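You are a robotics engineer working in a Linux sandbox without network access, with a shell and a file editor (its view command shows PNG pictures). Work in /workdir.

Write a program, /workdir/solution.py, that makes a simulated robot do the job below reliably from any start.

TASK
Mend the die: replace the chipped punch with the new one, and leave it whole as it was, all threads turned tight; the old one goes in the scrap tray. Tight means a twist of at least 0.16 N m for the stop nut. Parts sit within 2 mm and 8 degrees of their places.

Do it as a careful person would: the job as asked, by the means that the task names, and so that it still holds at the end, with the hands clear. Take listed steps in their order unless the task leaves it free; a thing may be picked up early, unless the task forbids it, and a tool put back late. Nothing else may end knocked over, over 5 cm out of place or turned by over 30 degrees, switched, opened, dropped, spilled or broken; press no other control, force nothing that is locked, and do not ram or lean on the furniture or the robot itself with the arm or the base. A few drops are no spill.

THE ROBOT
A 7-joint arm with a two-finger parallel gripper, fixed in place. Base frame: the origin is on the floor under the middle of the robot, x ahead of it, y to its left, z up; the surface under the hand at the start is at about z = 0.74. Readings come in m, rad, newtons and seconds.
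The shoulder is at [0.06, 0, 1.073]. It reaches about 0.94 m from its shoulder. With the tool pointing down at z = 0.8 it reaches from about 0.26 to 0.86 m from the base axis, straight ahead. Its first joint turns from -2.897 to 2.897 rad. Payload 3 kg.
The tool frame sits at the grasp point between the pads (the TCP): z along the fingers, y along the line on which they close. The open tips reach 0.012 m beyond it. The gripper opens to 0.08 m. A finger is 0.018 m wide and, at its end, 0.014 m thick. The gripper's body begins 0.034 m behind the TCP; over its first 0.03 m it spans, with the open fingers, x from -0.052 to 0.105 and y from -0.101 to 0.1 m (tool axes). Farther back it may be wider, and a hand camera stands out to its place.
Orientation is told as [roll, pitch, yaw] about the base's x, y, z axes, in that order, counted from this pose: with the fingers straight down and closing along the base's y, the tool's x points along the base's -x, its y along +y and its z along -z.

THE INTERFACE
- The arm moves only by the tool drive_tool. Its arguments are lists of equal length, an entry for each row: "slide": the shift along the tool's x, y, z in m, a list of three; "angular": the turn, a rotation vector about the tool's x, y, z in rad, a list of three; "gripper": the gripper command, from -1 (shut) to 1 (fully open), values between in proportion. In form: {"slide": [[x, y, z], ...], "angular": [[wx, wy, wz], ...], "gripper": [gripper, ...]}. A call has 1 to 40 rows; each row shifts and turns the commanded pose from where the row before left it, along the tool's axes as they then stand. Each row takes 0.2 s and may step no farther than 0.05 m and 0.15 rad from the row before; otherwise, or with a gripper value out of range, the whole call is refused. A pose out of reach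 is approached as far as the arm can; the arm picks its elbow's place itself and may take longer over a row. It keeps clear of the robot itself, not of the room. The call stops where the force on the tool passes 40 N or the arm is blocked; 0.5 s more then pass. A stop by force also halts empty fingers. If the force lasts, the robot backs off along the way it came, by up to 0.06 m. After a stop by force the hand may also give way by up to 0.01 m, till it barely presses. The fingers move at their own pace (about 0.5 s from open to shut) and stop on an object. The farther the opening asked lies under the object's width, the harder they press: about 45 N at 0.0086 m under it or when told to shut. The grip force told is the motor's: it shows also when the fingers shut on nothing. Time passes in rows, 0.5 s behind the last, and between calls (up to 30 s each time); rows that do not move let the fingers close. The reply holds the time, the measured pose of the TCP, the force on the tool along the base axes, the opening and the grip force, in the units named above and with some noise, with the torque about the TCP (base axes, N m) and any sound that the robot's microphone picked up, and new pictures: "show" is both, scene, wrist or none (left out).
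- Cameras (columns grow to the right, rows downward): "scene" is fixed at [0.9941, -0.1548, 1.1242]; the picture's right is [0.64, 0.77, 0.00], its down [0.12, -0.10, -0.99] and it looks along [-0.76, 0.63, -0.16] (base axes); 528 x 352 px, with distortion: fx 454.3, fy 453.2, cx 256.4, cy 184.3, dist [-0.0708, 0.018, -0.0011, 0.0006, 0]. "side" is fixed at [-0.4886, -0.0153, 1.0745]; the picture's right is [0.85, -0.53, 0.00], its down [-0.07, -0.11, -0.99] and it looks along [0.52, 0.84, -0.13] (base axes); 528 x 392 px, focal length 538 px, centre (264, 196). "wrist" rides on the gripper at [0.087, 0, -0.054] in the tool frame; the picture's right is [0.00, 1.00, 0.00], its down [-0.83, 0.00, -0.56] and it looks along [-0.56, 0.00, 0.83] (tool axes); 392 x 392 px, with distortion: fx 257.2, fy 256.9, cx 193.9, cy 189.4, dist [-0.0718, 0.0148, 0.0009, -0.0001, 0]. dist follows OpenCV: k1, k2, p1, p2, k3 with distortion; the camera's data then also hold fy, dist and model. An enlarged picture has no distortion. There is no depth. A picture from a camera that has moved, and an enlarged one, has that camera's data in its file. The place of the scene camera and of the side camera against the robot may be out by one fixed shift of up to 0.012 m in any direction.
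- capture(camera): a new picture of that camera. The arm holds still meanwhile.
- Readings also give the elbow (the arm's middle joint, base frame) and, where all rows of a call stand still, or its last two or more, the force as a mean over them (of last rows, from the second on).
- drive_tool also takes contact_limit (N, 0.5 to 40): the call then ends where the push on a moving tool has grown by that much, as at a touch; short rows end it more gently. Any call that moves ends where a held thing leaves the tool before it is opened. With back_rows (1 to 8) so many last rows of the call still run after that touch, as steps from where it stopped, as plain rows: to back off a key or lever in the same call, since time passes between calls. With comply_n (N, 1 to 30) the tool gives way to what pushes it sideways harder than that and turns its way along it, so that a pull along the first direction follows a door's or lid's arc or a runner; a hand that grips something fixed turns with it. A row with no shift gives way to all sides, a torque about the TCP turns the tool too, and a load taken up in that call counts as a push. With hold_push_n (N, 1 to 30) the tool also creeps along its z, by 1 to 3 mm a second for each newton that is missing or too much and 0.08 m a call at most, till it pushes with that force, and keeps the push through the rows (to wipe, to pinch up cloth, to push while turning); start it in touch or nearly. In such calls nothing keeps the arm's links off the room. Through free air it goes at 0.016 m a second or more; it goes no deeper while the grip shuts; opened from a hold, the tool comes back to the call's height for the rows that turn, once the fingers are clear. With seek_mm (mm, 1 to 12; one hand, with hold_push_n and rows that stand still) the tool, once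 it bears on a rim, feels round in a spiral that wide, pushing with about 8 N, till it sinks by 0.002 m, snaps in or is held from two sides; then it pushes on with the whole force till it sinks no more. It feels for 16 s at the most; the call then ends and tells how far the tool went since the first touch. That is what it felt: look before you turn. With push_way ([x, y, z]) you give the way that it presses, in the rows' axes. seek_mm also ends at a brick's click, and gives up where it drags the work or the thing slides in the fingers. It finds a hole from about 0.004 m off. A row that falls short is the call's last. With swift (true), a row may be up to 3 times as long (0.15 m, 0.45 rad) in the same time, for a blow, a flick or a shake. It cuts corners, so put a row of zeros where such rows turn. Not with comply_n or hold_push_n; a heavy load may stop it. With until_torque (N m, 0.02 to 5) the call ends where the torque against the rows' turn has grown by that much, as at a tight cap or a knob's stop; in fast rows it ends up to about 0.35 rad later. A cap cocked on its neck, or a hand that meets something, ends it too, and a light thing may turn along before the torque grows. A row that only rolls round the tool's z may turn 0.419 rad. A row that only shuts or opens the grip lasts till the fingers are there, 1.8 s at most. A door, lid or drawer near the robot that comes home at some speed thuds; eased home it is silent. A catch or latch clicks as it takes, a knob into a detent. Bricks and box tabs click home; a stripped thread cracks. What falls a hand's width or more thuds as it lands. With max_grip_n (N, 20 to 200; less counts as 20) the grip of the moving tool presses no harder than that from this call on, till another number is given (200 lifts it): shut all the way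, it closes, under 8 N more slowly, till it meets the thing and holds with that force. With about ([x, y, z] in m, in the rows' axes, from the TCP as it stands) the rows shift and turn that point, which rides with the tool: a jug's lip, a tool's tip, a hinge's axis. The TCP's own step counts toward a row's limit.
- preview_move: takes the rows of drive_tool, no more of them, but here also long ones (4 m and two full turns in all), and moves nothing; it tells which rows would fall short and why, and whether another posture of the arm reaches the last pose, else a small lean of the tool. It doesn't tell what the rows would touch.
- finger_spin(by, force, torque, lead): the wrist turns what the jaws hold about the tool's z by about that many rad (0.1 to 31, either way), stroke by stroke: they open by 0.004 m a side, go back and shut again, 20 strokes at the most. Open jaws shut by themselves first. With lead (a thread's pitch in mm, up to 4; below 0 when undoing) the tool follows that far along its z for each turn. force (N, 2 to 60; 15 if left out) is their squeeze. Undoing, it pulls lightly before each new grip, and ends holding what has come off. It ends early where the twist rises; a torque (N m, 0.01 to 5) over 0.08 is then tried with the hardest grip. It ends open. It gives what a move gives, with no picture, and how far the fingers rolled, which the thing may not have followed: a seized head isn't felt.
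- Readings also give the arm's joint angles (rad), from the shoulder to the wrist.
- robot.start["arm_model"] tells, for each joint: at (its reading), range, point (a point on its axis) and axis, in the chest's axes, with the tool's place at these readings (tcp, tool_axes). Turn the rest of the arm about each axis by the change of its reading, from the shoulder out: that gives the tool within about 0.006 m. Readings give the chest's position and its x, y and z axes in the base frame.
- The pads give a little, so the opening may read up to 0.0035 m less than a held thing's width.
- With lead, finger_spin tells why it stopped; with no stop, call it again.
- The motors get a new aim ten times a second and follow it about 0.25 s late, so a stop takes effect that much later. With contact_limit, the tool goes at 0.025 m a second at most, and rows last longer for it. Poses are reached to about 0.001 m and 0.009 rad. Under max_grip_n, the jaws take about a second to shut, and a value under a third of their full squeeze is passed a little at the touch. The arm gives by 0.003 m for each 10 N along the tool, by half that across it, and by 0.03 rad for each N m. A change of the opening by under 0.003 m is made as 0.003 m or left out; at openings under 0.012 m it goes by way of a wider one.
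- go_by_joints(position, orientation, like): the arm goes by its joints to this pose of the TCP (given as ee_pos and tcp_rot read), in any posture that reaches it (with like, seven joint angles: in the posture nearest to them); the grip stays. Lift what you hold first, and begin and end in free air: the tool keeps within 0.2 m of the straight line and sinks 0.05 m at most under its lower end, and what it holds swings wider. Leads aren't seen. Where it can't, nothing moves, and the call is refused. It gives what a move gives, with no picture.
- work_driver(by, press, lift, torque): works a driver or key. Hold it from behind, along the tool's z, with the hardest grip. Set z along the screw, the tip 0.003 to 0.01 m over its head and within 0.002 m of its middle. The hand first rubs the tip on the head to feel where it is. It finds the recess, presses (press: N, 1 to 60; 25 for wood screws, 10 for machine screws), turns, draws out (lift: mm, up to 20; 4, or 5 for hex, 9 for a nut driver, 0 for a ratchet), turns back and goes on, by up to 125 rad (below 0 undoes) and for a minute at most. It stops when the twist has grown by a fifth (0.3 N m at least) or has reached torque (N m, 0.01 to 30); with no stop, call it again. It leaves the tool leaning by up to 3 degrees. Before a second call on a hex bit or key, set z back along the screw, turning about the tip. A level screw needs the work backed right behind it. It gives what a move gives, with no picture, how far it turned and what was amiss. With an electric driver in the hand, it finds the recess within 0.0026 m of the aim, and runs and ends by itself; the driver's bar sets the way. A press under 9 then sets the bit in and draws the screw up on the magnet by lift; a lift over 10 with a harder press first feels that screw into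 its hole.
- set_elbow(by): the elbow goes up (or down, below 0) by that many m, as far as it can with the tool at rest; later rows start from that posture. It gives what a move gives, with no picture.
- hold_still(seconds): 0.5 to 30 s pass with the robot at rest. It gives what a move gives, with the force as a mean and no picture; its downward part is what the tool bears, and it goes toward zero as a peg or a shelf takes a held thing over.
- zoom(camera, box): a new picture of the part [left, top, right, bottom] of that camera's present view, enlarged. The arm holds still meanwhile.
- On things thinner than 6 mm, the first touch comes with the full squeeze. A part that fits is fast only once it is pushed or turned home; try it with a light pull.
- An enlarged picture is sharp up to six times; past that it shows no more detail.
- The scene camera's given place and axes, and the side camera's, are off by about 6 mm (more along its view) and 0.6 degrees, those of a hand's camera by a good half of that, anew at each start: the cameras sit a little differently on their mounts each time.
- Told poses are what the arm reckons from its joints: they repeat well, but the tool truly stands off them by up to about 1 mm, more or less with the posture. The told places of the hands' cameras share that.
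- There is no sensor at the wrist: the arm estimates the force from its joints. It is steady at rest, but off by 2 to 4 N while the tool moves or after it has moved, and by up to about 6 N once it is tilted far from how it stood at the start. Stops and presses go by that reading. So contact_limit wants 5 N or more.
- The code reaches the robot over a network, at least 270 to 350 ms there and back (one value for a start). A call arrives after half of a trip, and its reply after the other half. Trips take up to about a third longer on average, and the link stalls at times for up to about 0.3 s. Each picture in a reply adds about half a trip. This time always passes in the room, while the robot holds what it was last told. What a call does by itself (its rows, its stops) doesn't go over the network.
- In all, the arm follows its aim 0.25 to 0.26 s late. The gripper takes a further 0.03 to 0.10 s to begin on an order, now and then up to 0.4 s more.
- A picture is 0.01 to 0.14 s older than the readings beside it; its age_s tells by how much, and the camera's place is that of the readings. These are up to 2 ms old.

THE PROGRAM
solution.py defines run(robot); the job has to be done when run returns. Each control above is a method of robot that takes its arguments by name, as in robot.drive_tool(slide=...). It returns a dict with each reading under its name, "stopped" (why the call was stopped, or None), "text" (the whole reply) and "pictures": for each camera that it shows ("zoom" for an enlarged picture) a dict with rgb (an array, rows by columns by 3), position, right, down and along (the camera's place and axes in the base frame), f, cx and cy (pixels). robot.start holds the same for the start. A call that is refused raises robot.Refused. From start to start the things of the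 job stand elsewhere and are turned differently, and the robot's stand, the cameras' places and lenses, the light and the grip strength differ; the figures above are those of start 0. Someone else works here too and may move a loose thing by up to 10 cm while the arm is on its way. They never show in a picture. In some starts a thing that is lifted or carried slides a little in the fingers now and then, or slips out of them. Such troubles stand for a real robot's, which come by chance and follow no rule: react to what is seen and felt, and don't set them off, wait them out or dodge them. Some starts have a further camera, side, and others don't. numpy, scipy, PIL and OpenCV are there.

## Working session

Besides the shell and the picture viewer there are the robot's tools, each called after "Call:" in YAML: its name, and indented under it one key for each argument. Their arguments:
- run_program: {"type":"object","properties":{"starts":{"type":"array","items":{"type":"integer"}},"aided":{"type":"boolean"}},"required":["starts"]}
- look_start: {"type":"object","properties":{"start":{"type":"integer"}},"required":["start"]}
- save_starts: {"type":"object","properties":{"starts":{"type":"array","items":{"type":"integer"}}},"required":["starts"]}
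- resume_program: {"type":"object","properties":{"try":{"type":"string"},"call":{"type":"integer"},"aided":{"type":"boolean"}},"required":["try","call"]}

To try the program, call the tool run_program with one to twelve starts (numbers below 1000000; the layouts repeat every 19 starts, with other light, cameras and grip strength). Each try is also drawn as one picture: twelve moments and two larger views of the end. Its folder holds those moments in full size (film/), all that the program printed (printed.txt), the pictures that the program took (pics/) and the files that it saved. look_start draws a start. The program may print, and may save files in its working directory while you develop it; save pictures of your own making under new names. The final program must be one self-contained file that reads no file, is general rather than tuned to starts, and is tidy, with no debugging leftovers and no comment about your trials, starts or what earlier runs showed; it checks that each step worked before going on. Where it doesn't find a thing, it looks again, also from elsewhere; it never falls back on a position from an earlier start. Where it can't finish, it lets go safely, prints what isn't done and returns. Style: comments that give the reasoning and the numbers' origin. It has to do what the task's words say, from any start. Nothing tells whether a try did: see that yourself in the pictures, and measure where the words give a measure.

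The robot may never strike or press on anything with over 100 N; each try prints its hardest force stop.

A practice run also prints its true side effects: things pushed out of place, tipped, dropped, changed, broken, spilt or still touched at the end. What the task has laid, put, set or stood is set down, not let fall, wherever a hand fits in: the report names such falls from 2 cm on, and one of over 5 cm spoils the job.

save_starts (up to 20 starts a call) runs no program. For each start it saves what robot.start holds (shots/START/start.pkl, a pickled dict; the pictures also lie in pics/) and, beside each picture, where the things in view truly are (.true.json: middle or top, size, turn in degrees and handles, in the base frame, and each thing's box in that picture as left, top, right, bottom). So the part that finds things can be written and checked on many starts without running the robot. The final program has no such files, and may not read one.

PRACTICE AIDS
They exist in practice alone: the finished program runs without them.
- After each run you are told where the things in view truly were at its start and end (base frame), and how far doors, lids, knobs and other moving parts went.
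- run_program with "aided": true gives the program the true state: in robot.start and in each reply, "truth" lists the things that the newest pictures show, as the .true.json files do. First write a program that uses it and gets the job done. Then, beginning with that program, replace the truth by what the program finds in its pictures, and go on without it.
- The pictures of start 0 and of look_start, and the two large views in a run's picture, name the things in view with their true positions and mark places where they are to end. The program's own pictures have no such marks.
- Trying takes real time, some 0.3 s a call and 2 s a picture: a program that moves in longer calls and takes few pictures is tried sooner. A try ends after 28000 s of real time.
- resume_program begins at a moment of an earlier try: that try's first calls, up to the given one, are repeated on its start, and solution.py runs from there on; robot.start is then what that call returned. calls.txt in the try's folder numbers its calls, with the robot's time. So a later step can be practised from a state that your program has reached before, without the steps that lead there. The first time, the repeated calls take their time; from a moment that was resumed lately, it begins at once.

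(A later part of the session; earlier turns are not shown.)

```bash
cd /workdir && cat src/f_bench.py src/g_plan.py
```

```text
# ---------------------------------------------------------------- the bench: what is where

HOVER = 0.045 * UP  # from here the camera sees a part whole, just ahead of the fingertips
FOUND = 0.6  # a part's edges agree by 0.7 to 0.9 where it is, and under 0.5 elsewhere


class Unfinished(Exception):
    """The job can't be carried on."""


class Part:
    """A loose part. The pads take it across `width`, at the height `grip` on its axis, with that
    point `depth` beyond the TCP. `home` is its place on the die (x, z); all of these are in mm.
    Bare steel has no colour that would tell it from the table."""

    def __init__(self, name, shape, colour, home, width, grip, depth):
        self.name, self.shape, self.colour = name, shape, colour
        self.home = Pose([home[0] * MM, 0, home[1] * MM])
        self.width, self.grip, self.depth = width * MM, grip * MM, depth * MM
        self.opening = self.width + 12 * MM
        self.round = shape is not PLATE
        self.turns = [Pose(R=turn_z(a)) for a in circle(24 if self.round else 2)]  # that leave it the same
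        self.middle = (shape.points.min(0) + shape.points.max(0)) / 2
        self.radius = float(np.linalg.norm(shape.points - self.middle, axis=1).max())
        self.pose = None  # None while it is held or lost

    def hold(self, lean, depth, spin):
        """The part's pose in the tool frame, for a hand that leans so far from its axis."""
        R = pointing_down(spin, lean).T
        return Pose([0, 0, depth] - R @ [0, 0, self.grip], R)

    def apart(self, a, b):
        """Distance and angle between two poses of the part."""
        off = a.inverse() * b
        askew = 0 if self.round else abs(wrap(off.heading, np.pi))
        return np.array([norm(off(self.middle) - self.middle), max(off.tilt, askew)])

    def near(self, pose, gap, angle):
        return self.pose is not None and all(self.apart(pose, self.pose) < (gap, angle))


class Bench:
    """Finds the things on the table and keeps track of them."""

    def __init__(self, robot, arm, eye):
        self.robot, self.arm, self.eye = robot, arm, eye
        self.die = self.card = self.tray = self.stand = None
        # Each depth leaves the fingertips, 12 mm beyond the TCP, 1.5 to 3 mm above what is below.
        self.nuts = [Part("left nut", NUT, BRASS, (-POST, 101), 28, 8, 5.5),
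                     Part("right nut", NUT, BRASS, (POST, 101), 28, 8, 5.5)]
        self.plate = Part("shank plate", PLATE, BLACK, (0, 90), 20, 24, 1)
        self.pad = Part("backing pad", PAD, ORANGE, (0, 78), 34, 6, 8)
        self.old = Part("chipped punch", PUNCH, RUST, (0, 46), 26, 29, 8)
        self.new = Part("new punch", PUNCH, None, (0, 46), 26, 29, 8)
        self.parts = [*self.nuts, self.plate, self.pad, self.old, self.new]

    def seat(self, part):
        return self.die * part.home

    def things(self, but=None):
        """Shape and pose of all that is known to be on the table."""
        pairs = [(FRAME, self.die), self.card or (None, None), (TRAY, self.tray), (STAND, self.stand)]
        pairs += [(part.shape, part.pose) for part in self.parts if part is not but]
        return [pair for pair in pairs if pair[1] is not None]

    def load(self):
        """Shape and pose of what is in the fingers, as a list like that of the things."""
        arm = self.arm
        return [(arm.held.shape, arm.pose * arm.hold)] if arm.held else []

    def gap(self, shape, pose, but=None):
        """The least distance from the shape to anything on the table."""
        gaps = [1.0]
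        for other, where in self.things(but):
            relative = where.inverse() * pose
            gaps.append(other.distance(relative(shape.points[::3])).min())
            if len(other.points) and gaps[-1] < 0.05:
                gaps.append(shape.distance(relative.inverse()(other.points[::2])).min())
        return min(gaps)

    def view_from(self, point, distance, stances):
        """Bring the camera to look at the point, from the first of the stances (the side, as a
        heading from the arm's own, and the slant) that the arm can manage. False if there is none."""
        for side, slant in stances:
            tool = self.eye.stance(point, distance, azimuth(point) + side, slant)
            if in_reach(tool) and self.gap(hand(80), tool) > 0.015 and self.arm.can_go(tool):
                self.arm.rise(TRAVEL)
                if not self.arm.held:
                    self.arm.opening = 0.08  # wide open, the fingers hide the least
                self.arm.travel(tool)
                return True
        return False

    # ---- the die

    def find_die(self):
        for guess in self.die_guesses():
            point = guess([0, 0, 0.06])
            if not self.view_from(point, 0.36, [(0, 0.6)]):
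                self.arm.swing_round(azimuth(point))
                self.view_from(point, 0.36, [(0, 0.6)])
            for _, rough in spot_die(self.eye.look())[:3]:
                view = self.eye.look(rough([0, 0, 0.06]), 0.14)
                guesses = [rough * Pose(R=turn_z(a)) for a in np.arange(-0.3, 0.31, 0.06)]
                pose, score = fit([view], WHOLE, guesses, (0.02, 0.02, 0), (0.01, 0.01, 0.01, 0.02, 0.02, 0.06))
                if score > 0.65 and self.measure_die(Pose(at_height(pose.t, TABLE), turn_z(pose.heading))):
                    return
        raise Unfinished("the die was not found")

    def die_guesses(self):
        """Where the cameras show it at the start, and then the table's sectors one by one."""
        guesses = [guess for picture in self.robot.start["pictures"].values() for guess in spot_die(View(picture))]
        tried = []
        for _, pose in sorted(guesses, key=lambda guess: -guess[0]):
            if len(tried) < 4 and all(norm(pose.t - place) > 0.1 for place in tried):
                tried.append(pose.t)
                yield pose
        for bearing in (0, 0.55, 1.1, 1.65, -0.55, -1.1, -1.65):
            yield Pose(at_height(SHOULDER + 0.7 * turn_z(bearing)[:, 0], TABLE))

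    def measure_die(self, rough):
        """Close views from all round give the die to a few tenths of a millimetre, and the
        camera's error on its mount with it. The flat view is the one that fixes heights."""
        cameras, seen = [], []
        for stance in ((-1.2, 0.6), (0, 1.0), (0, 0.6), (1.6, 0.6), (3.1, 0.6)):
            if self.view_from(rough([0, 0, 0.1]), 0.17, [stance]):
                view = self.eye.look(rough([0, 0, 0.08]), 0.1)
                pose, score = fit([view], WHOLE, [rough], (0.014, 0.014, 0.01), [0.01] * 3 + [0.03] * 3)
                if score > 0.65:
                    cameras.append(view.told)
                    seen.append(pose)
        if len(seen) < 3:
            return False
        self.eye.mount, self.die = calibrate(cameras, seen)
        for part in self.parts[:-1]:
            part.pose = self.seat(part)
        return True

    def sight_die(self):
        """The arm's reckoning errs by a millimetre, differently in each posture. Returns the shift
        from the die's known pose to where it appears from the present one."""
        view = self.eye.look(self.die([0, 0, 0.08]), 0.085, self.things()[1:] + self.load())
        pose, score = fit([view], FRAME, [self.die], (3 * MM, 3 * MM, 0), (2 * MM, 2 * MM, MM, 0.003, 0.003, 0.01))
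        if score < FOUND:
            raise Trouble("the die is not seen")
        return pose * self.die.inverse()

    # ---- the loose things

    def survey(self):
        """A whole picture, and the pixels in it that the hand hides. Updates tray and stand."""
        view = self.eye.look(blockers=self.load())
        hidden = view.covered(view.blockers, 5)
        self.card = self.card or spot_card(view, self.die, hidden | view.covered(self.things(), 3))
        behind = hidden | view.covered([self.card] if self.card else [])
        self.tray = spot_block(view, TRAY, ORANGE, self.die.t[2], behind) or self.tray
        self.stand = spot_block(view, STAND, WOOD, self.die.t[2], behind) or self.stand
        return view, hidden

    def surveys(self, centre):
        """Views of the table from the centre outward; what they miss may show from aside. Leaning
        the hand outward (side 3.1) lets the camera look straight down at full reach."""
        shifts = sorted(product((0, 0.25, -0.25, 0.5, -0.5), (0, -0.2)), key=norm)
        looks = [(shift, [(side, 0) for side in (3.1, 2.4, 1.6, 0)]) for shift in shifts]
        looks[4:4] = [((0, 0), [(side, 0.5)]) for side in (0, 3.1, 1.6, -1.5)]
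        for shift, stances in looks:
            if self.view_from(at_height(centre + self.die.R[:, :2] @ shift, self.die.t[2]), 0.38, stances):
                yield self.survey()

    def find_tray(self, centre):
        self.tray = None
        for _ in self.surveys(centre):
            if self.tray:
                return
        raise Unfinished("the scrap tray was not found")

    def landing(self, start, end):
        """Where on the way from start to end a part's middle could be: 12 mm above the first
        thing that the way meets."""
        way = np.linspace(start, end, 200)
        hit = np.any([shape.distance(pose.inverse()(way)) == 0 for shape, pose in self.things()], axis=0)
        level = way[hit.argmax() if hit.any() else -1, 2] + 0.012
        return way[np.abs(way[:, 2] - level).argmin()]

    def sightings(self, view, hidden, colour, radius):
        """Places where the view shows something unknown of about that radius: patches of the
        colour or, with none, crisp edges that no known thing explains."""
        level, things = self.die.t[2], self.things()
        size = 0.55 * radius * view.scale(view.on_plane(view.size / 2, level)[0])
        if colour is None:
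            # Tray and stand may be unknown yet, or only partly in the picture.
            vivid = cv2.dilate(np.uint8(view.coloured(VIVID)), np.ones((7, 7), np.uint8)) > 0
            pixels = peaks(crispness(view) * ~(hidden | vivid | view.covered(things, 3)), size, 0.1)
        else:
            if colour is not BLACK:  # it would stand out even on top of the die
                things = [(shape, pose) for shape, pose in things if shape not in (FRAME, PLATE, PUNCH)]
            pixels = peaks(view.coloured(colour) & ~(hidden | view.covered(things, 3)), size, 0.12)
        return [self.landing(view.camera.t, view.on_plane(pixel, level)[0]) for pixel in pixels]

    def search(self, part, centre, dropped=False):
        """Find a part whose place is not known. A dropped one is likely right below."""
        part.pose = None
        if dropped and self.examine(part, self.landing(centre, at_height(centre, self.die.t[2]))):
            return
        for view, hidden in self.surveys(centre):
            if any(self.examine(part, point) for point in self.sightings(view, hidden, part.colour, part.radius)[:4]):
                return
        raise Unfinished(f"the {part.name} was not found")

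    def examine(self, part, point):
        """Is the part about at that point? A close, slanting view tells that and how it lies."""
        stances = [(0, 0.4), (3.1, -0.35), (1.6, 0.4), (-1.5, 0.4), (3.1, 0.4), (3.1, 0)]

        def blocked(stance):
            camera = (self.eye.stance(point, 0.22, azimuth(point) + stance[0], stance[1]) * self.eye.told).t
            return sum(shape.hides(pose.inverse()(point + grid(0.02, 0.02, 0, step=0.02)), pose.inverse()(camera)).sum()
                       for shape, pose in self.things())

        if not self.view_from(point, 0.22, sorted(stances, key=blocked)):
            return False
        view = self.eye.look(point, part.radius + 0.022, self.things())
        best = (None, 0)
        # Standing, upside down or on its side at first; failing that, leaning on something.
        for tilts in ((0,), (np.pi,), (1.45,), (0.4, 0.9, 2.2, 2.7)) if part.round else ((0,),):
            if best[1] < 0.72 or len(tilts) == 1:
                turns = [turn_z(self.die.heading + a) @ turn([0, tilt, 0]) for tilt in tilts
                         for a in ([0] if part.round and np.sin(tilt) < 0.1 else circle(24))]
                guesses = [Pose(point - R @ part.middle, R) for R in turns]
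                if tilts == (0,) and norm(point - self.seat(part).t) < 0.05:
                    guesses.append(self.seat(part))
                found = fit([view], part.shape, guesses, (0.02, 0.02, 0), (0.005, 0.005, 0.008, 0.1, 0.1, 0.1))
                best = max(best, found, key=lambda result: result[1])
        if best[1] > FOUND and best[0](part.shape.points)[:, 2].min() > self.die.t[2] - 5 * MM:
            part.pose = levelled(best[0])
            if not part.near(self.seat(part), 0.03, 0.3):
                next(self.surveys(part.pose.t), None)  # to know what stands around it
        return part.pose is not None

    def see(self, part, reach):
        """Take the part's pose anew, if it is within reach of where it was thought to be."""
        view = self.eye.look(part.pose(part.middle), 1.1 * part.radius + reach, self.things(but=part))
        pose, score = fit([view], part.shape, [part.pose], (reach, reach, 0), (0.005, 0.005, 0.002, 0.05, 0.05, 0.1))
        part.pose = levelled(pose) if score > FOUND else None
        if part.pose is None:
            raise Trouble("it is not where it should be")


# ---------------------------------------------------------------- choosing grips

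class Planner:
    """Chooses how the hand stands to a part, so that it is in reach and clear of all else."""

    def __init__(self, bench):
        self.bench = bench
        self.shunned = []  # spots on the table that turned out not to be bare

    def stance(self, part, poses, hold, limit=np.inf):
        """(cost, tool pose, part pose): the best way to have the part, held so, at one of the
        poses, which come with their own costs. None if there is none under the limit."""
        bench, options, best = self.bench, [], None
        usual = bench.die.heading + np.pi / 2  # closing along the die, the camera toward the robot
        shape = hand(round(part.opening / MM))
        for (cost, pose), turned in product(poses, part.turns):
            tool = pose * turned * hold.inverse()
            if (tool.R[2, 2] < -0.4 and abs(tool.R[2, 1]) < 0.3
                    and in_reach(tool) and in_reach(Pose(at_height(tool.t, TRAVEL), tool.R))):
                cost += 0.3 * abs(wrap(tool.heading - usual)) + 5 * abs(tool.R[2, 1])
                options.append((cost, tool, pose * turned))
        for cost, tool, pose in sorted(options, key=lambda option: option[0]):
            if cost >= limit:
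                break
            gap = min(tool(shape.points)[:, 2].min() - bench.die.t[2],
                      shape.distance((tool.inverse() * pose)(part.shape.points)).min())
            cost += max(0, 1 - gap / (2 * MM))
            for height in (0, 0.015, 0.03, 0.05, 0.08):  # the hand comes and goes straight up
                if gap > 1.2 * MM:
                    around = bench.gap(shape, tool.shifted(height * UP), but=part)
                    gap = min(gap, around)
                    cost += 0.4 * max(0, 1 - around / (6 * MM))
            if gap > 1.2 * MM and cost < limit:
                best, limit = (cost, tool, pose), cost
        return best

    def grasp(self, part, goals, upright):
        """The tool pose for a grip that also serves to put the part at a goal, or None. Seats in
        the die want an upright hand; elsewhere it may lean."""
        leans = [0] if upright else sorted(wrap(circle(90)), key=abs)
        spins = [0] if part.round else [np.pi / 2, 0]
        best, limit = None, np.inf
        for lean, spin, depth in product(leans, spins, part.depth + np.array([0, 3, 6]) * MM):
            cost = abs(lean) + 0.3 * bool(lean) + ((depth - part.depth) / (5 * MM)) ** 2
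            hold = part.hold(lean, depth, spin)
            start = cost < limit and self.stance(part, [(cost, part.pose)], hold, limit)
            end = start and self.stance(part, goals, hold, limit - start[0])
            if end:
                best, limit = start[1], start[0] + end[0]
        return best

    def place(self, part, goals, hold):
        """(tool pose, part pose) at a goal, or None. A part that sits high in the fingers is let
        go a little above it."""
        for lift in np.array([0, 1.5, 3, 5]) * MM:
            best = self.stance(part, [(cost, pose.shifted(lift * UP)) for cost, pose in goals], hold)
            if best:
                return best[1].shifted(-lift * UP), best[2].shifted(-lift * UP)
        return None

    def free_spots(self, part, tilt=0.0):
        """Poses on the table in front of the die, with room around them for the fingers."""
        bench, spots = self.bench, []
        for x, y in sorted(product(np.arange(-3, 4) * 0.07, (-0.11, -0.17, -0.23)), key=norm):
            middle = bench.die([x, y, 0])
            headings = circle(8) if tilt else [0]
            poses = [resting(part.shape, middle, middle[2], tilt, bench.die.heading + a) for a in headings]
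            if (bench.gap(part.shape, poses[0], but=part) > 0.032
                    and all(norm((middle - place)[:2]) > part.radius + 0.03 for place in self.shunned)):
                spots.append([(norm([x, y]), pose) for pose in poses])
        return [spot for poses in spots[:3] for spot in poses]

    def in_tray(self, part):
        """Poses on the tray's floor. At the end of its reach the arm has to lean, and then the
        part tips a little as it is let go, or is laid down."""
        tray, poses = self.bench.tray, []
        for x, y, tilt in product((0, -0.02, 0.02), (0, -0.012, 0.012), (0, 0.15, 1.35)):
            middle = tray([x, y, 4 * MM])
            for heading in circle(4) if tilt > 1 else [azimuth(middle) + np.pi]:
                poses.append((10 * norm([x, y]) + 4 * min(tilt, 0.3), resting(part.shape, middle, middle[2], tilt, heading)))
        return poses
```

```bash
cd /workdir && cat src/h_job.py; cat dev/wrap.py
```

```text
# ---------------------------------------------------------------- the job

PITCH = 1.25  # mm a turn: 8.7 mm of thread in the seven turns that a nut takes
THREAD_START = 7.2 * MM  # how far above its seat a loose nut rests on its stud
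TIGHT = 0.16


class Job:
    def __init__(self, robot):
        self.robot = robot
        self.arm = Arm(robot)
        self.eye = Eye(robot, self.arm)
        self.bench = Bench(robot, self.arm, self.eye)
        self.planner = Planner(self.bench)

    def steps(self):
        bench = self.bench
        steps = [("find the die, the tray and the new punch", self.survey, ())]
        steps += [(f"take off the {part.name}", self.park, (part,)) for part in (*bench.nuts, bench.plate, bench.pad)]
        steps += [("put the chipped punch in the scrap tray", self.scrap, (bench.old,))]
        steps += [(f"fit the {part.name}", self.seat, (part,)) for part in (bench.new, bench.pad, bench.plate)]
        steps += [(f"screw the {nut.name} tight", self.screw_on, (nut,)) for nut in bench.nuts]
        return steps + [("check the die and the tray", self.inspect, ())]

    def survey(self):
        bench = self.bench
        bench.find_die()
        bench.search(bench.new, bench.die([0, 0.03, 0]))
        if bench.tray is None:
            bench.find_tray(bench.die([0, 0.03, 0]))

    def park(self, part):
        self.bring(part, lambda: self.planner.free_spots(part))

    def scrap(self, part):
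        self.bring(part, lambda: self.planner.in_tray(part))

    def seat(self, part, above=0.0):
        self.bring(part, lambda: [(0, self.bench.seat(part).shifted(above * UP))], exact=True)

    # ---- moving a part

    def bring(self, part, goals, exact=False):
        """Move the part to one of the goals. If no one grip serves both ends, as for a part that
        lies on its side, it goes by way of a free spot and is gripped anew."""
        arm, planner = self.arm, self.planner
        ways = [goals, lambda: planner.free_spots(part), lambda: planner.free_spots(part, np.pi / 2)]
        last_seen, dropped, tries = self.bench.die.t, False, 0
        for _ in range(12):
            try:
                if not arm.held:
                    if part.pose is None:
                        self.bench.search(part, last_seen, dropped)
                    self.take(part, ways, exact)
                    tries = 0
                # A grip that has failed twice, or that is askew for a seat, is given up.
                tries += 1
                if self.put(part, ways, exact, tries > 2):
                    return
            except Trouble as trouble:
                print(f"{part.name}: {trouble}")
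                last_seen, dropped = arm.pose.t, bool(arm.held)
                self.withdraw()
        raise Unfinished(f"the {part.name} would not go to its place")

    def take(self, part, ways, exact):
        """Pick the part up, with a grip that serves the first of the ways that it can."""
        arm, bench = self.arm, self.bench
        seated = part.near(bench.seat(part), 12 * MM, 0.1)
        grasps = (self.planner.grasp(part, way(), seated or exact and way is ways[0]) for way in ways)
        tool, expected = next(filter(None, grasps), None), part.pose
        if tool is None:
            raise Unfinished(f"there is no room to grip the {part.name}")
        arm.rise(TRAVEL)
        arm.opening = part.opening
        arm.travel(tool.shifted(HOVER))
        bench.see(part, 0.015)
        if not part.near(expected, 4 * MM, 0.15):
            raise Trouble("it has shifted")
        if arm.lower(part.pose * expected.inverse() * tool, 4 * MM, 10):
            raise Trouble("the fingers touched something on the way down")
        if seated and part in bench.nuts:
            self.unscrew(part)
        else:
            arm.grip(0, 40)
        arm.held, arm.hold, part.pose = part, arm.pose.inverse() * part.pose, None
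        self.see_hold()
        arm.rise(arm.aim.t[2] + 0.03, 5 * MM)  # slowly while it may still be in a bore or on posts
        arm.rise(TRAVEL)

    def holding(self):
        """The pads give by up to 3.5 mm; any other opening means that the grip is not on the part."""
        return self.arm.held and -4.5 * MM < self.arm.width - self.arm.held.width < 2.5 * MM

    def see_hold(self):
        """Measure how the part sits in the fingers, as it may have slid."""
        arm, part = self.arm, self.arm.held
        if not self.holding():
            raise Trouble("it is not in the fingers")
        pose = arm.pose * arm.hold
        view = self.eye.look(pose(part.middle), 1.1 * part.radius + 0.01, self.bench.things())
        pose, score = fit([view], part.shape, [pose], (0, 0, 8 * MM), (MM, MM, 3 * MM, 0.05, 0.05, 0.05))
        if score > FOUND:
            arm.hold = arm.pose.inverse() * pose

    def put(self, part, ways, exact, give_up):
        """Set the held part down. Returns whether it is seen at its goal."""
        arm, bench = self.arm, self.bench
        self.see_hold()
        askew = exact and (Pose(R=FINGERS_DOWN) * arm.hold).tilt > 0.12
        for way in ways[1:] if give_up or askew else ways:
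            plan = self.planner.place(part, way(), arm.hold)
            if plan:
                break
        else:
            raise Unfinished(f"there is no room to set the {part.name} down")
        tool, goal = plan
        exact &= way is ways[0]
        arm.travel(tool, down=False)
        if not exact:
            self.check_spot(part, goal)
        arm.go(tool.shifted(0.03 * UP), 0.02)  # the deepest seat is 24 mm
        self.see_hold()
        if exact:
            goal = bench.sight_die() * goal
        tool = goal * arm.hold.inverse()
        arm.go(tool.shifted(0.028 * UP))
        touched = arm.lower(tool.shifted(-0.008 * UP))
        if exact and arm.pose.t[2] - tool.t[2] > 2 * MM:
            self.feel_in(tool)
        short = arm.pose.t[2] - tool.t[2]
        if not touched or short > (2 * MM if exact else 6 * MM):
            raise Trouble(f"it stopped {short / MM:.1f} mm above its place")
        self.release()
        arm.go(arm.aim.shifted(HOVER), 0.01)
        part.pose = goal
        bench.see(part, 0.008)
        return way is ways[0] and (not exact or part.near(goal, 2 * MM, 0.1))

    def check_spot(self, part, goal):
        """Things may have been moved since they were last seen: look before going down."""
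        bench, tray = self.bench, self.bench.tray
        if norm(goal.t - tray.t) < 0.06:
            view = self.eye.look(tray.t, 0.1, [(FRAME, bench.die), *bench.load()])
            pose, score = fit([view], TRAY, [tray], (0.008, 0.008, 0), (0.01, 0.01, 0, 0, 0, 0.05))
            if score < FOUND or norm(pose.t - tray.t) > 0.008:
                bench.find_tray(tray.t)
                raise Trouble("the tray has been moved")
            return
        view, hidden = bench.survey()
        spots = [spot for colour in (None, VIVID) for spot in bench.sightings(view, hidden, colour, 0.02)]
        if spots and part.shape.distance(goal.inverse()(spots)).min() < 0.035:
            self.planner.shunned.append(goal.t)
            raise Trouble("the spot for it is not bare")

    def feel_in(self, tool):
        """The part bears on the rim of its seat: feel round for the way in."""
        self.arm.drive([self.arm.aim] * 3, hold_push_n=10, seek_mm=4)

    def release(self):
        arm, part = self.arm, self.arm.held
        part.pose, arm.held = arm.pose * arm.hold, None
        arm.grip(part.opening)

    def withdraw(self):
        """Back straight up from whatever went wrong."""
        arm = self.arm
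        if arm.held and not self.holding():
            part, arm.held = arm.held, None
            arm.grip(part.opening)
        arm.rise(min(arm.aim.t[2] + 0.03, TRAVEL), 5 * MM)
        arm.rise(TRAVEL)

    # ---- threads

    def onto_nut(self, nut):
        """Measure how high the nut stands on its stud and bring the open fingers around it."""
        arm = self.arm
        view = self.eye.look(nut.pose(nut.middle), 0.028, self.bench.things(but=nut))
        pose, score = fit([view], NUT, [nut.pose], (0, 0, 8 * MM), (0.3 * MM, 0.3 * MM, 3 * MM, 0, 0, 0))
        nut.pose = pose if score > FOUND else None
        if nut.pose is None:
            raise Trouble("it is not seen on its stud")
        arm.go(Pose(pose([0, 0, nut.grip + nut.depth]), pointing_down(arm.aim.heading)))

    def spin(self, nut, way, torque):
        """One run of strokes; way is 1 to screw on and -1 to undo. Returns why it stopped."""
        arm = self.arm
        arm.read(self.robot.finger_spin(by=31 * way, force=15, torque=torque, lead=PITCH * way))
        arm.opening = nut.opening
        return arm.reply["stopped"]

    def twist(self, angle, rate=0.04):
        """Turn the hand about its axis; clockwise from above is positive."""
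        self.arm.go(self.arm.aim * Pose(R=turn_z(angle)), turn_step=rate)

    def unscrew(self, nut):
        """Ends with the nut off its thread and in the fingers."""
        arm = self.arm
        arm.grip(0)  # only the hardest grip breaks a tight nut loose
        self.twist(-0.8)
        for _ in range(8):
            self.spin(nut, -1, 1.0)
            if arm.width < nut.width + 2.5 * MM:
                arm.grip(0, 40)
                nut.pose = Pose(arm.pose([0, 0, nut.grip + nut.depth]), nut.pose.R)
                return
            self.onto_nut(nut)
        raise Unfinished(f"the {nut.name} does not come off")

    def screw_on(self, nut):
        """A nut that will not run down is taken off and started anew."""
        for _ in range(3):
            self.seat(nut, THREAD_START)
            try:
                self.run_down(nut)
                return
            except Trouble as trouble:
                print(f"{nut.name}: {trouble}")
            finally:
                self.arm.grip(nut.opening)
                self.withdraw()
        raise Unfinished(f"the {nut.name} is not tight")

    def run_down(self, nut):
        arm, seat = self.arm, self.bench.seat(nut)
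        if arm.lower(Pose(nut.pose([0, 0, nut.grip + nut.depth]), pointing_down(arm.aim.heading)), 4 * MM, 10):
            raise Trouble("the fingers touched something on the way down")
        for _ in range(6):
            stop = self.spin(nut, 1, 0.25)
            self.onto_nut(nut)
            # The spinning stops short of tight, so the last turn is made with the hardest grip.
            if stop and nut.pose.t[2] < seat.t[2] + 2 * MM and self.tighten(nut) >= TIGHT + 0.02:
                return
        raise Trouble("it does not run down to its stop")

    def tighten(self, nut):
        """Turn the nut with the hardest grip till the pads slip, and return the twist that it
        held. The wrist's own friction is read with open fingers and taken off."""
        arm = self.arm

        def torque():
            readings = []
            for _ in range(12):
                self.twist(0.04)
                readings.append(arm.reply["torque"][2])
            return np.mean(readings)

        centre = nut.pose([0, 0, nut.grip + nut.depth])
        arm.go(Pose(centre, pointing_down(azimuth(centre) + 2.6)))
        self.twist(0.1)
        free = torque()
        arm.grip(0)
        self.twist(1.5)
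        loaded = torque()
        print(f"{nut.name}: twist {loaded - free:.3f} N m at a grip of {arm.reply['finger_force']} N")
        arm.grip(nut.opening)
        return loaded - free

    def inspect(self):
        """The plate lies level under both nuts only if punch and pad are home beneath it."""
        bench = self.bench
        bench.view_from(bench.tray.t, 0.3, [(0, 0.3), (3.1, 0), (3.1, -0.35)])
        try:
            bench.see(bench.old, 0.015)
        except Trouble:
            bench.search(bench.old, bench.tray.t)
        if any(np.abs(bench.tray.inverse()(bench.old.pose(bench.old.middle))) > (0.052, 0.042, 0.03)):
            self.scrap(bench.old)
        bench.view_from(bench.die([0, 0, 0.1]), 0.2, [(0, 0.6), (3.1, 0)])
        shift = bench.sight_die()
        for part in (bench.plate, *bench.nuts):
            bench.see(part, 0.004)
            if not part.near(shift * bench.seat(part), 2 * MM, np.radians(8)):
                raise Unfinished(f"the {part.name} is out of place")


def run(robot):
    job = Job(robot)
    steps = job.steps()
    for i, (_, step, arguments) in enumerate(steps):
        try:
            step(*arguments)
        except (Trouble, Unfinished, robot.Refused) as reason:
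            print(f"Stopped: {reason}. Not done: " + "; ".join(name for name, _, _ in steps[i:]) + ".")
            return
    print("The die is mended.")


# ======== development wrapper
import pickle as _pickle, sys as _sys, traceback as _tb
np.set_printoptions(precision=4, suppress=True, linewidth=200)
STATE = {}
class _Proxy:
    def __init__(s, r): s._r = r; s.start = r.start; s.Refused = r.Refused; s.truths = list(r.start.get('truth') or []); s.last = None; s.n = 0; s.log = open('trace.txt', 'w')
    def __getattr__(s, k):
        f = getattr(s._r, k)
        def call(**kw):
            r = f(**kw); s.n += 1
            if r.get('truth'): s.truths += r['truth']; s.last = r['truth']
            who = [fr.name for fr in _tb.extract_stack()[:-1] if fr.name not in ('<module>', 'run', '_run', 'g', '_logged', 'look', 'drive', 'bring')][-4:]
            if 'ee_pos' in r:
                print(s.n, k, '/'.join(who), {a: b for a, b in kw.items() if a not in ('slide', 'angular', 'gripper')}, 't', r['clock'], r['ee_pos'], r['tcp_rot'], 'F', r['ft_force'], 'M', r['torque'], 'w', r['grip_width'], r['finger_force'], r['stopped'],
                      {a: b for a, b in r.items() if a not in ('clock','ee_pos','tcp_rot','ft_force','torque','grip_width','finger_force','stopped','text','truth','pictures','elbow','joint angles','chest position','chest axes','mean force',"joints allow a turn about the tool's z of",'stops so far')}, file=s.log, flush=True)
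            else: print(s.n, k, '/'.join(who), r.get('would fall short', ''), file=s.log, flush=True)
            if k == 'zoom': s.picture = r['pictures']['zoom']
            return r
        return call
_LOG = []
_look = Eye.look
def _logged(self, point=None, radius=0.0, blockers=()):
    v = _look(self, point, radius, blockers)
    names = {id(b): a for a, b in globals().items() if isinstance(b, Shape)}
    pic = dict(self.robot.picture); pic['rgb'] = cv2.imencode('.png', np.ascontiguousarray(pic['rgb']))[1]
    _LOG.append(dict(n=self.robot.n, tag=_sys._getframe(1).f_code.co_name, pic=pic, p=self.arm.pose.t, R=self.arm.pose.R, w=self.arm.width, mount=(self.mount.t, self.mount.R), grey=v.grey,
                     point=point, radius=radius, truth=self.robot.last, blockers=[(names.get(id(s)), q.t, q.R) for s, q in blockers], fits=[]))
    v.entry = _LOG[-1]
    return v
Eye.look = _logged
_fit = fit
def fit(views, shape, guesses, reach, slack):
    pose, score = _fit(views, shape, guesses, reach, slack)
    names = {id(b): a for a, b in globals().items() if isinstance(b, Shape)}
    for v in views:
        if hasattr(v, 'entry'): v.entry['fits'].append((names.get(id(shape)), pose.t, pose.R, score, guesses[0].t, guesses[0].R))
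    if hasattr(views[0], 'entry'):
        d = guesses[0].inverse() * pose
        print('   fit', _sys._getframe(1).f_code.co_name, names.get(id(shape)), f'{score:.2f}', 'at', pose.t, 'moved', np.round((pose.t - guesses[0].t) * 1000, 1), 'tilt', round(np.degrees(pose.tilt), 1), 'turn', np.round(np.degrees(turn_vector(d.R)), 1), file=STATE['proxy'].log, flush=True)
    return pose, score
_init = Job.__init__
def _keep(self, robot): _init(self, robot); STATE['job'] = self; STATE['proxy'] = robot
Job.__init__ = _keep
import builtins as _b
def print(*a, **k):
    if 'file' not in k: _b.print('>>>', *a, file=STATE['proxy'].log, flush=True)
    _b.print(*([str(a[0])[:90]] if 'file' not in k else a), **k)
_SNAPS = []
def _snap(job, name):
    b, a = job.bench, job.arm
    P = lambda p: p and (p.t.tolist(), p.R.tolist())
    _SNAPS.append(dict(name=name, n=job.robot.n, die=P(b.die), tray=P(b.tray), stand=P(b.stand), card=b.card and ([x.tolist() for x in b.card[0].boxes[0]], P(b.card[1])),
                       parts=[P(p.pose) for p in b.parts], mount=P(job.eye.mount), grey=None if job.eye.grey is None else job.eye.grey.tolist(), opening=a.opening, told=P(job.eye.told),
                       held=b.parts.index(a.held) if a.held else None, hold=P(a.hold)))
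    print('--- step', name, file=STATE['proxy'].log, flush=True)
_steps = Job.steps
def _stepped(self):
    def wrapf(name, f):
        def g(*a): _snap(self, name); return f(*a)
        return g
    return [(name, wrapf(name, f), a) for name, f, a in _steps(self)]
Job.steps = _stepped
_run = run
def run(robot):
    try: _run(_Proxy(robot))
    finally:
        _pickle.dump(_LOG, open('log.pkl', 'wb'))
        b = STATE['job'].bench
        _pickle.dump({k: (v.t, v.R) for k, v in dict(die=b.die, card=b.card and b.card[1], tray=b.tray, stand=b.stand).items() if v}, open('state.pkl', 'wb'))
        _pickle.dump(_SNAPS, open('snaps.pkl', 'wb'))
```

```bash
cd /workdir && ls; ls runs 2>/dev/null | tail -5; cat dev/stats.py; cat dev/tr.py; cat dev/show.py; ls dev; cat dev/ov.py
```

```text
dev
mk.sh
pics
runs
shots
solution.py
src
start0
summ.py
018_start66
018_start67
018_start68
018_start69
018_start70
import re,sys,glob,collections,numpy as np
R=collections.defaultdict(list)
for run in sys.argv[1:]:
  for d in sorted(glob.glob(f'runs/{run}_start*')):
    st=d.split('start')[1]
    for l in open(d+'/trace.txt'):
        m=re.match(r'\s+fit (\w+) (\w+) ([\d.]+) at .* moved \[(.*?)\] tilt ([\d.]+) turn \[(.*?)\]',l)
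        if m: R[m[1],m[2]].append((float(m[3]),np.linalg.norm(np.array(m[4].split(),float)),np.linalg.norm(np.array(m[6].split(),float)[:2]),st))
        if 'feel_in' in l: R['seek',''].append((0,0,0,st))
for k,v in sorted(R.items()):
    s=sorted(v); mv=sorted(v,key=lambda x:-x[1]); tv=sorted(v,key=lambda x:-x[2])
    print(*k,len(v),'low',[(a[0],a[3]) for a in s[:4]],'moved',[(round(float(a[1]),1),a[3]) for a in mv[:4]] if k[0].startswith(('see','sight')) else '', [(round(float(a[2]),1),a[3]) for a in tv[:3]] if k[0]=='see_hold' else '')
import sys,re
run,st=sys.argv[1:3]; pat=sys.argv[3]; A=int(sys.argv[4]); B=int(sys.argv[5])
L=open(f'runs/{run}_start{st}/trace.txt').read().split('\n')
def short(l):
    l=re.sub(r"\{\}|None|drive_tool |zoom |; the commanded pose is now the measured one",'',l)
    l=re.sub(r" M \[[^\]]*\]",'',l) if len(sys.argv)<7 else l
    l=l.replace('the force on the tool changed by as much as was asked','TOUCH').replace(', ',',')
    return re.sub(r' +',' ',l)[:230]
last=-1
for i,l in enumerate(L):
    if re.search(pat,l):
        for k in range(max(i-A,last+1),min(i+B+1,len(L))):
            if 'preview_move' not in L[k] and not re.match(r'\d+ zoom',L[k]): print(short(L[k]))
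            last=k
        print('..')
# show.py run start shape tag [first] [count]
exec(open('dev/ov.py').read())
run,st,shape,tag=sys.argv[1:5]; a=int(sys.argv[5]); n=int(sys.argv[6])
ims=[]
for e in log(run,st):
    if e['tag'] in tag.split(',') and e['fits'] and e['fits'][0][0]==shape and e['n']>=a:
        v=mkview(e); f=max(e['fits'],key=lambda f:f[3])
        ims.append(draw(v,[(globals()[shape],Pose(f[1],f[2]))],float(sys.argv[7]) if len(sys.argv)>7 else 1.3,label=f"{e['n']} {e['tag']} {f[3]:.2f}"))
sheet(ims[:n],3)
dims.py
dimsF.py
e1.py
e2.py
e3.py
e4.py
e5.py
e6.py
e7.py
e8.py
e9.py
grid.py
lib0.py
mont.py
ov.py
show.py
stats.py
t1.py
t10.py
t11.py
t12.py
t2.py
t3.py
t4.py
t5.py
t6.py
t7.py
t8.py
t9.py
tr.py
wrap.py
import pickle,glob,sys,os,time
for f in sorted(glob.glob('src/*.py')): exec(open(f).read())
np.set_printoptions(precision=4,suppress=True,linewidth=160)
def draw(view,items,k=2,crop=None,label=None):
    im=cv2.resize(view.rgb[:,:,::-1],None,fx=k,fy=k,interpolation=cv2.INTER_CUBIC)
    for shape,pose in items:
        _,px,_=view.outline(shape,pose)
        for u,v in px: cv2.circle(im,(int(((u+.5)*k-.5)*16),int(((v+.5)*k-.5)*16)),12,(0,0,255),-1,cv2.LINE_AA,4)
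    if label: cv2.putText(im,label,(3,14),0,0.45,(0,255,255),1)
    return im
def sheet(ims,cols,out='pics/a.png'):
    h=max(i.shape[0] for i in ims); w=max(i.shape[1] for i in ims)
    M=np.zeros((h*((len(ims)+cols-1)//cols),w*cols,3),np.uint8)
    for i,im in enumerate(ims): M[(i//cols)*h:(i//cols)*h+im.shape[0],(i%cols)*w:(i%cols)*w+im.shape[1]]=im
    cv2.imwrite(out,M)
def load(run): return pickle.load(open(sorted(glob.glob(f'runs/{run}*'))[-1]+'/log.pkl','rb'))
def mkview(e):
    p=dict(e['pic']); p['rgb']=cv2.imdecode(p['rgb'],-1)
    bl=[(jaws(round(e['w']/MM)),Pose(e['p'],e['R']))]+[(globals()[n],Pose(t,R)) for n,t,R in e['blockers'] if n]
    return View(p,Pose(*e['mount']),bl,e['grey'])
def rdir(run,st): return f'runs/{run}_start{st}'
def log(run,st): return pickle.load(open(rdir(run,st)+'/log.pkl','rb'))
def state(run,st): return {k:Pose(*v) for k,v in pickle.load(open(rdir(run,st)+'/state.pkl','rb')).items()}
def snaps(run,st): return pickle.load(open(rdir(run,st)+'/snaps.pkl','rb'))
def bench_of(sn):
    class A: held=None
    b=Bench(None,A(),None); P=lambda v: v and Pose(*v)
    b.die,b.tray,b.stand=P(sn['die']),P(sn['tray']),P(sn['stand'])
    if sn['card']: b.card=(Shape().block(np.array(sn['card'][0][0])/MM,np.array(sn['card'][0][1])/MM),P(sn['card'][1]))
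    for p,v in zip(b.parts,sn['parts']): p.pose=P(v)
    return b
```

View /workdir/start0/pics/000_scene.png

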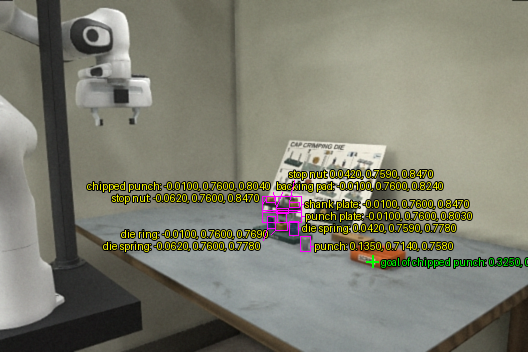

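```bash
cd /workdir && ls runs/018_start60; grep -h "fit .* PUNCH" runs/01[78]_start*/trace.txt | awk '{t=0; for(i=1;i<=NF;i++) if($i=="tilt") t=$(i+1); if (t>30 || $4<0.68) print $2,$4,"tilt",t}' | head -70 | paste - - - -; for s in 60 61; do echo == $s; grep '>>>' runs/018_start$s/trace.txt; done; cat summ.py | head -30
```

```text
calls.txt
film
film.png
log.pkl
pics
printed.txt
snaps.pkl
solution.py
state.pkl
trace.txt
search 0.36 tilt 0.0	search 0.50 tilt 80.0	search 0.45 tilt 180.0	search 0.40 tilt 0.0
search 0.57 tilt 84.8	see 0.61 tilt 0.0	search 0.40 tilt 0.0	search 0.52 tilt 82.2
search 0.36 tilt 180.0	search 0.36 tilt 0.0	search 0.58 tilt 89.2	see 0.62 tilt 0.0
search 0.34 tilt 0.0	search 0.58 tilt 74.9	see 0.59 tilt 0.0	see 0.71 tilt 77.1
see_hold 0.77 tilt 78.5	see_hold 0.75 tilt 78.6	see_hold 0.67 tilt 89.5	see 0.51 tilt 86.2
search 0.40 tilt 0.0	search 0.58 tilt 75.5	see 0.65 tilt 79.4	see_hold 0.49 tilt 79.6
see_hold 0.48 tilt 79.2	see 0.57 tilt 0.0	see 0.60 tilt 0.0	see 0.56 tilt 0.3
search 0.35 tilt 0.0	search 0.54 tilt 79.9	search 0.33 tilt 180.0	search 0.38 tilt 0.0
search 0.51 tilt 82.9	search 0.38 tilt 180.0	search 0.19 tilt 0.0	search 0.36 tilt 84.8
search 0.15 tilt 180.0	search 0.29 tilt 0.0	search 0.56 tilt 79.9	see_hold 0.63 tilt 2.3
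see 0.62 tilt 0.0	search 0.39 tilt 0.0	search 0.38 tilt 76.2	search 0.41 tilt 180.0
search 0.40 tilt 0.0	search 0.43 tilt 82.0	search 0.39 tilt 180.0	search 0.28 tilt 0.0
search 0.38 tilt 81.4	search 0.29 tilt 180.0	search 0.24 tilt 0.0	search 0.39 tilt 78.0
search 0.17 tilt 180.0	search 0.36 tilt 0.0	search 0.51 tilt 88.0	search 0.38 tilt 180.0
see 0.61 tilt 0.0	see 0.67 tilt 0.0	see 0.63 tilt 0.0	see 0.62 tilt 0.1
see 0.60 tilt 0.1	see 0.58 tilt 0.0	see 0.65 tilt 0.0	see 0.58 tilt 0.1
search 0.43 tilt 0.0	search 0.48 tilt 83.6	search 0.47 tilt 180.0	search 0.33 tilt 0.0
search 0.52 tilt 80.2	search 0.48 tilt 180.0		
== 60
>>> new punch: stopped in row 8: the held thing left the tool; the commanded pose is now the measured one
>>> left nut: stopped in row 5: the held thing left the tool; the commanded pose is now the measured one
>>> left nut: twist 0.313 N m at a grip of 44.1 N
>>> right nut: twist 0.222 N m at a grip of 44.0 N
>>> The die is mended.
== 61
>>> new punch: it is not where it should be
>>> new punch: it is not where it should be
>>> left nut: twist 0.372 N m at a grip of 38.4 N
>>> right nut: twist 0.259 N m at a grip of 37.9 N
>>> The die is mended.
import pickle,json,glob
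for s in range(19):
    d=pickle.load(open(f'shots/{s}/start.pkl','rb'))
    t={}
    for c in ['scene','side','wrist']:
        for x in json.load(open(f'shots/{s}/pics/000_{c}.true.json'))['things']:
            t[(x['name'],tuple(x.get('centre',x.get('top'))))]=x
    P=d['pictures']
    print('==',s,d['ee_pos'],d['tcp_rot'],d['joint angles'], d['chest position'], P['scene']['position'], P['side']['position'] if 'side' in P else None)
    for x in t.values():
        if x['name'] in('punch','die scrap','shank plate'):
            print('   ',x['name'],x.get('centre',x.get('top')),x['size'],x['yaw'],x.get('tilt'),x.get('foot_top_z'))
    print('   ',len(t), [x['centre'] for x in t.values() if x['name']=='stop nut'])
```

```bash
cd /workdir && grep -n "fit .* PUNCH" runs/018_start61/trace.txt | cut -c1-170 | head -40; python dev/show.py 018 61 PUNCH see,examine,see_hold 0 9 0.9
```

```text
45:   fit examine PUNCH 0.40 at [0.7143 0.2565 0.7276] moved [-12.2  -7.8  -6.7] tilt 2.2 turn [-1.9 -1.1  0. ]
46:   fit examine PUNCH 0.47 at [0.7274 0.2685 0.771 ] moved [0.9 4.3 0.7] tilt 179.1 turn [ 0.2 -0.9  0. ]
47:   fit examine PUNCH 0.76 at [0.7094 0.2521 0.7486] moved [-17.1 -30.   -1.5] tilt 76.6 turn [-118.4   -3.9   21.2]
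191:   fit see PUNCH 0.87 at [0.6097 0.4606 0.7868] moved [ 0.2  0.5 -0.1] tilt 0.3 turn [-0.1  0.2 -0. ]
195:   fit see_hold PUNCH 0.84 at [0.6095 0.4608 0.7873] moved [-0.3  0.2  0.4] tilt 0.1 turn [-0.1 -0.  -0. ]
199:   fit see_hold PUNCH 0.81 at [0.6093 0.4608 0.8886] moved [ 0.2  0.3 -0.3] tilt 0.2 turn [-0. -0. -0.]
206:   fit see_hold PUNCH 0.84 at [0.6326 0.1259 0.7751] moved [-0.  -0.1 -0. ] tilt 0.4 turn [ 0.  -0.1 -0. ]
212:   fit see PUNCH 0.78 at [0.6311 0.1263 0.7452] moved [-0.4  0.6  0.3] tilt 0.3 turn [0.2 0.2 0. ]
219:   fit see PUNCH 0.73 at [0.7094 0.2521 0.7485] moved [-0.  -0.  -0.1] tilt 76.7 turn [ 0.2  0.1 -0. ]
223:   fit see_hold PUNCH 0.76 at [0.7091 0.2523 0.7489] moved [-0.3  0.2  0.4] tilt 76.8 turn [-0.3  0.1 -0. ]
227:   fit see_hold PUNCH 0.76 at [0.7089 0.2525 0.9096] moved [ 0.5  0.  -0.5] tilt 77.0 turn [-0.   0.2  0. ]
234:   fit see_hold PUNCH 0.70 at [0.4217 0.46   0.7838] moved [-0.   0.2  0.6] tilt 89.4 turn [ 0.1 -0.4  0. ]
240:   fit see PUNCH 0.46 at [0.4159 0.4585 0.7544] moved [-5.5 -1.7  0.6] tilt 88.1 turn [-1.2 -1.9  0. ]
254:   fit examine PUNCH 0.33 at [0.4278 0.4617 0.733 ] moved [-10.7   1.8  -1.3] tilt 2.3 turn [-2.3 -0.7 -0. ]
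255:   fit examine PUNCH 0.35 at [0.4324 0.4636 0.7581] moved [ -6.2   3.7 -12.1] tilt 179.1 turn [ 0.9  0.2 -0. ]
256:   fit examine PUNCH 0.64 at [0.4165 0.459  0.7527] moved [-22.1 -18.8   2.6] tilt 77.2 turn [-89.5  -4.7  15.5]
257:   fit examine PUNCH 0.50 at [0.422  0.4639 0.7372] moved [-16.6  -3.    1.5] tilt 55.0 turn [-53.2  23.9  60.9]
267:   fit see PUNCH 0.59 at [0.4187 0.4585 0.7488] moved [ 2.1 -0.5 -3.9] tilt 77.4 turn [ 0.   0.3 -0. ]
281:   fit examine PUNCH 0.33 at [0.425  0.4491 0.7323] moved [-13.1 -10.2  -1.9] tilt 2.0 turn [ 1.  -1.7  0. ]
282:   fit examine PUNCH 0.31 at [0.445  0.4618 0.7638] moved [ 6.9  2.5 -6.4] tilt 176.6 turn [-3.3 -0.7  0. ]
283:   fit examine PUNCH 0.64 at [0.4179 0.4603 0.7489] moved [-20.2 -16.8  -1.2] tilt 76.4 turn [-88.7  -5.3  16.1]
284:   fit examine PUNCH 0.48 at [0.4201 0.4567 0.7625] moved [-18.   -9.6  26.8] tilt 124.0 turn [-110.5   68.6   32.6]
294:   fit see PUNCH 0.65 at [0.4188 0.46   0.7488] moved [ 0.9 -0.3 -0.1] tilt 76.6 turn [-0.   0.2  0. ]
298:   fit see_hold PUNCH 0.67 at [0.4191 0.4598 0.7488] moved [ 0.3 -0.2  0. ] tilt 75.9 turn [ 0.6 -0.7  0. ]
302:   fit see_hold PUNCH 0.71 at [0.4181 0.4604 0.9118] moved [ 0.3  0.1 -0.2] tilt 76.1 turn [0.  0.1 0. ]
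310:   fit see_hold PUNCH 0.74 at [0.4388 0.4595 0.7707] moved [-0.2  0.3  0.3] tilt 0.5 turn [ 0.2 -0.2  0. ]
316:   fit see PUNCH 0.77 at [0.44   0.4594 0.7409] moved [ 0.6 -0.9 -0. ] tilt 0.1 turn [0.1 0.1 0. ]
322:   fit see PUNCH 0.77 at [0.4409 0.4595 0.7411] moved [0.9 0.2 0.3] tilt 0.2 turn [ 0.1 -0.2 -0. ]
326:   fit see_hold PUNCH 0.76 at [0.4407 0.4596 0.7411] moved [-0.1  0.1 -0. ] tilt 0.3 turn [-0.3 -0.1 -0. ]
330:   fit see_hold PUNCH 0.72 at [0.4398 0.4597 0.8877] moved [-0.4  0.4  0. ] tilt 0.3 turn [ 0.  0. -0.]
335:   fit see_hold PUNCH 0.76 at [0.6104 0.4602 0.8175] moved [ 0.8 -0.2  0. ] tilt 0.5 turn [-0.1 -0.  -0. ]
343:   fit see PUNCH 0.76 at [0.6095 0.4612 0.787 ] moved [-0.4  0.9  0.1] tilt 0.2 turn [0.2 0.1 0. ]
552:   fit see PUNCH 0.82 at [0.6315 0.1266 0.7451] moved [ 0.4  0.3 -0.1] tilt 0.2 turn [0.2 0.1 0. ]
```

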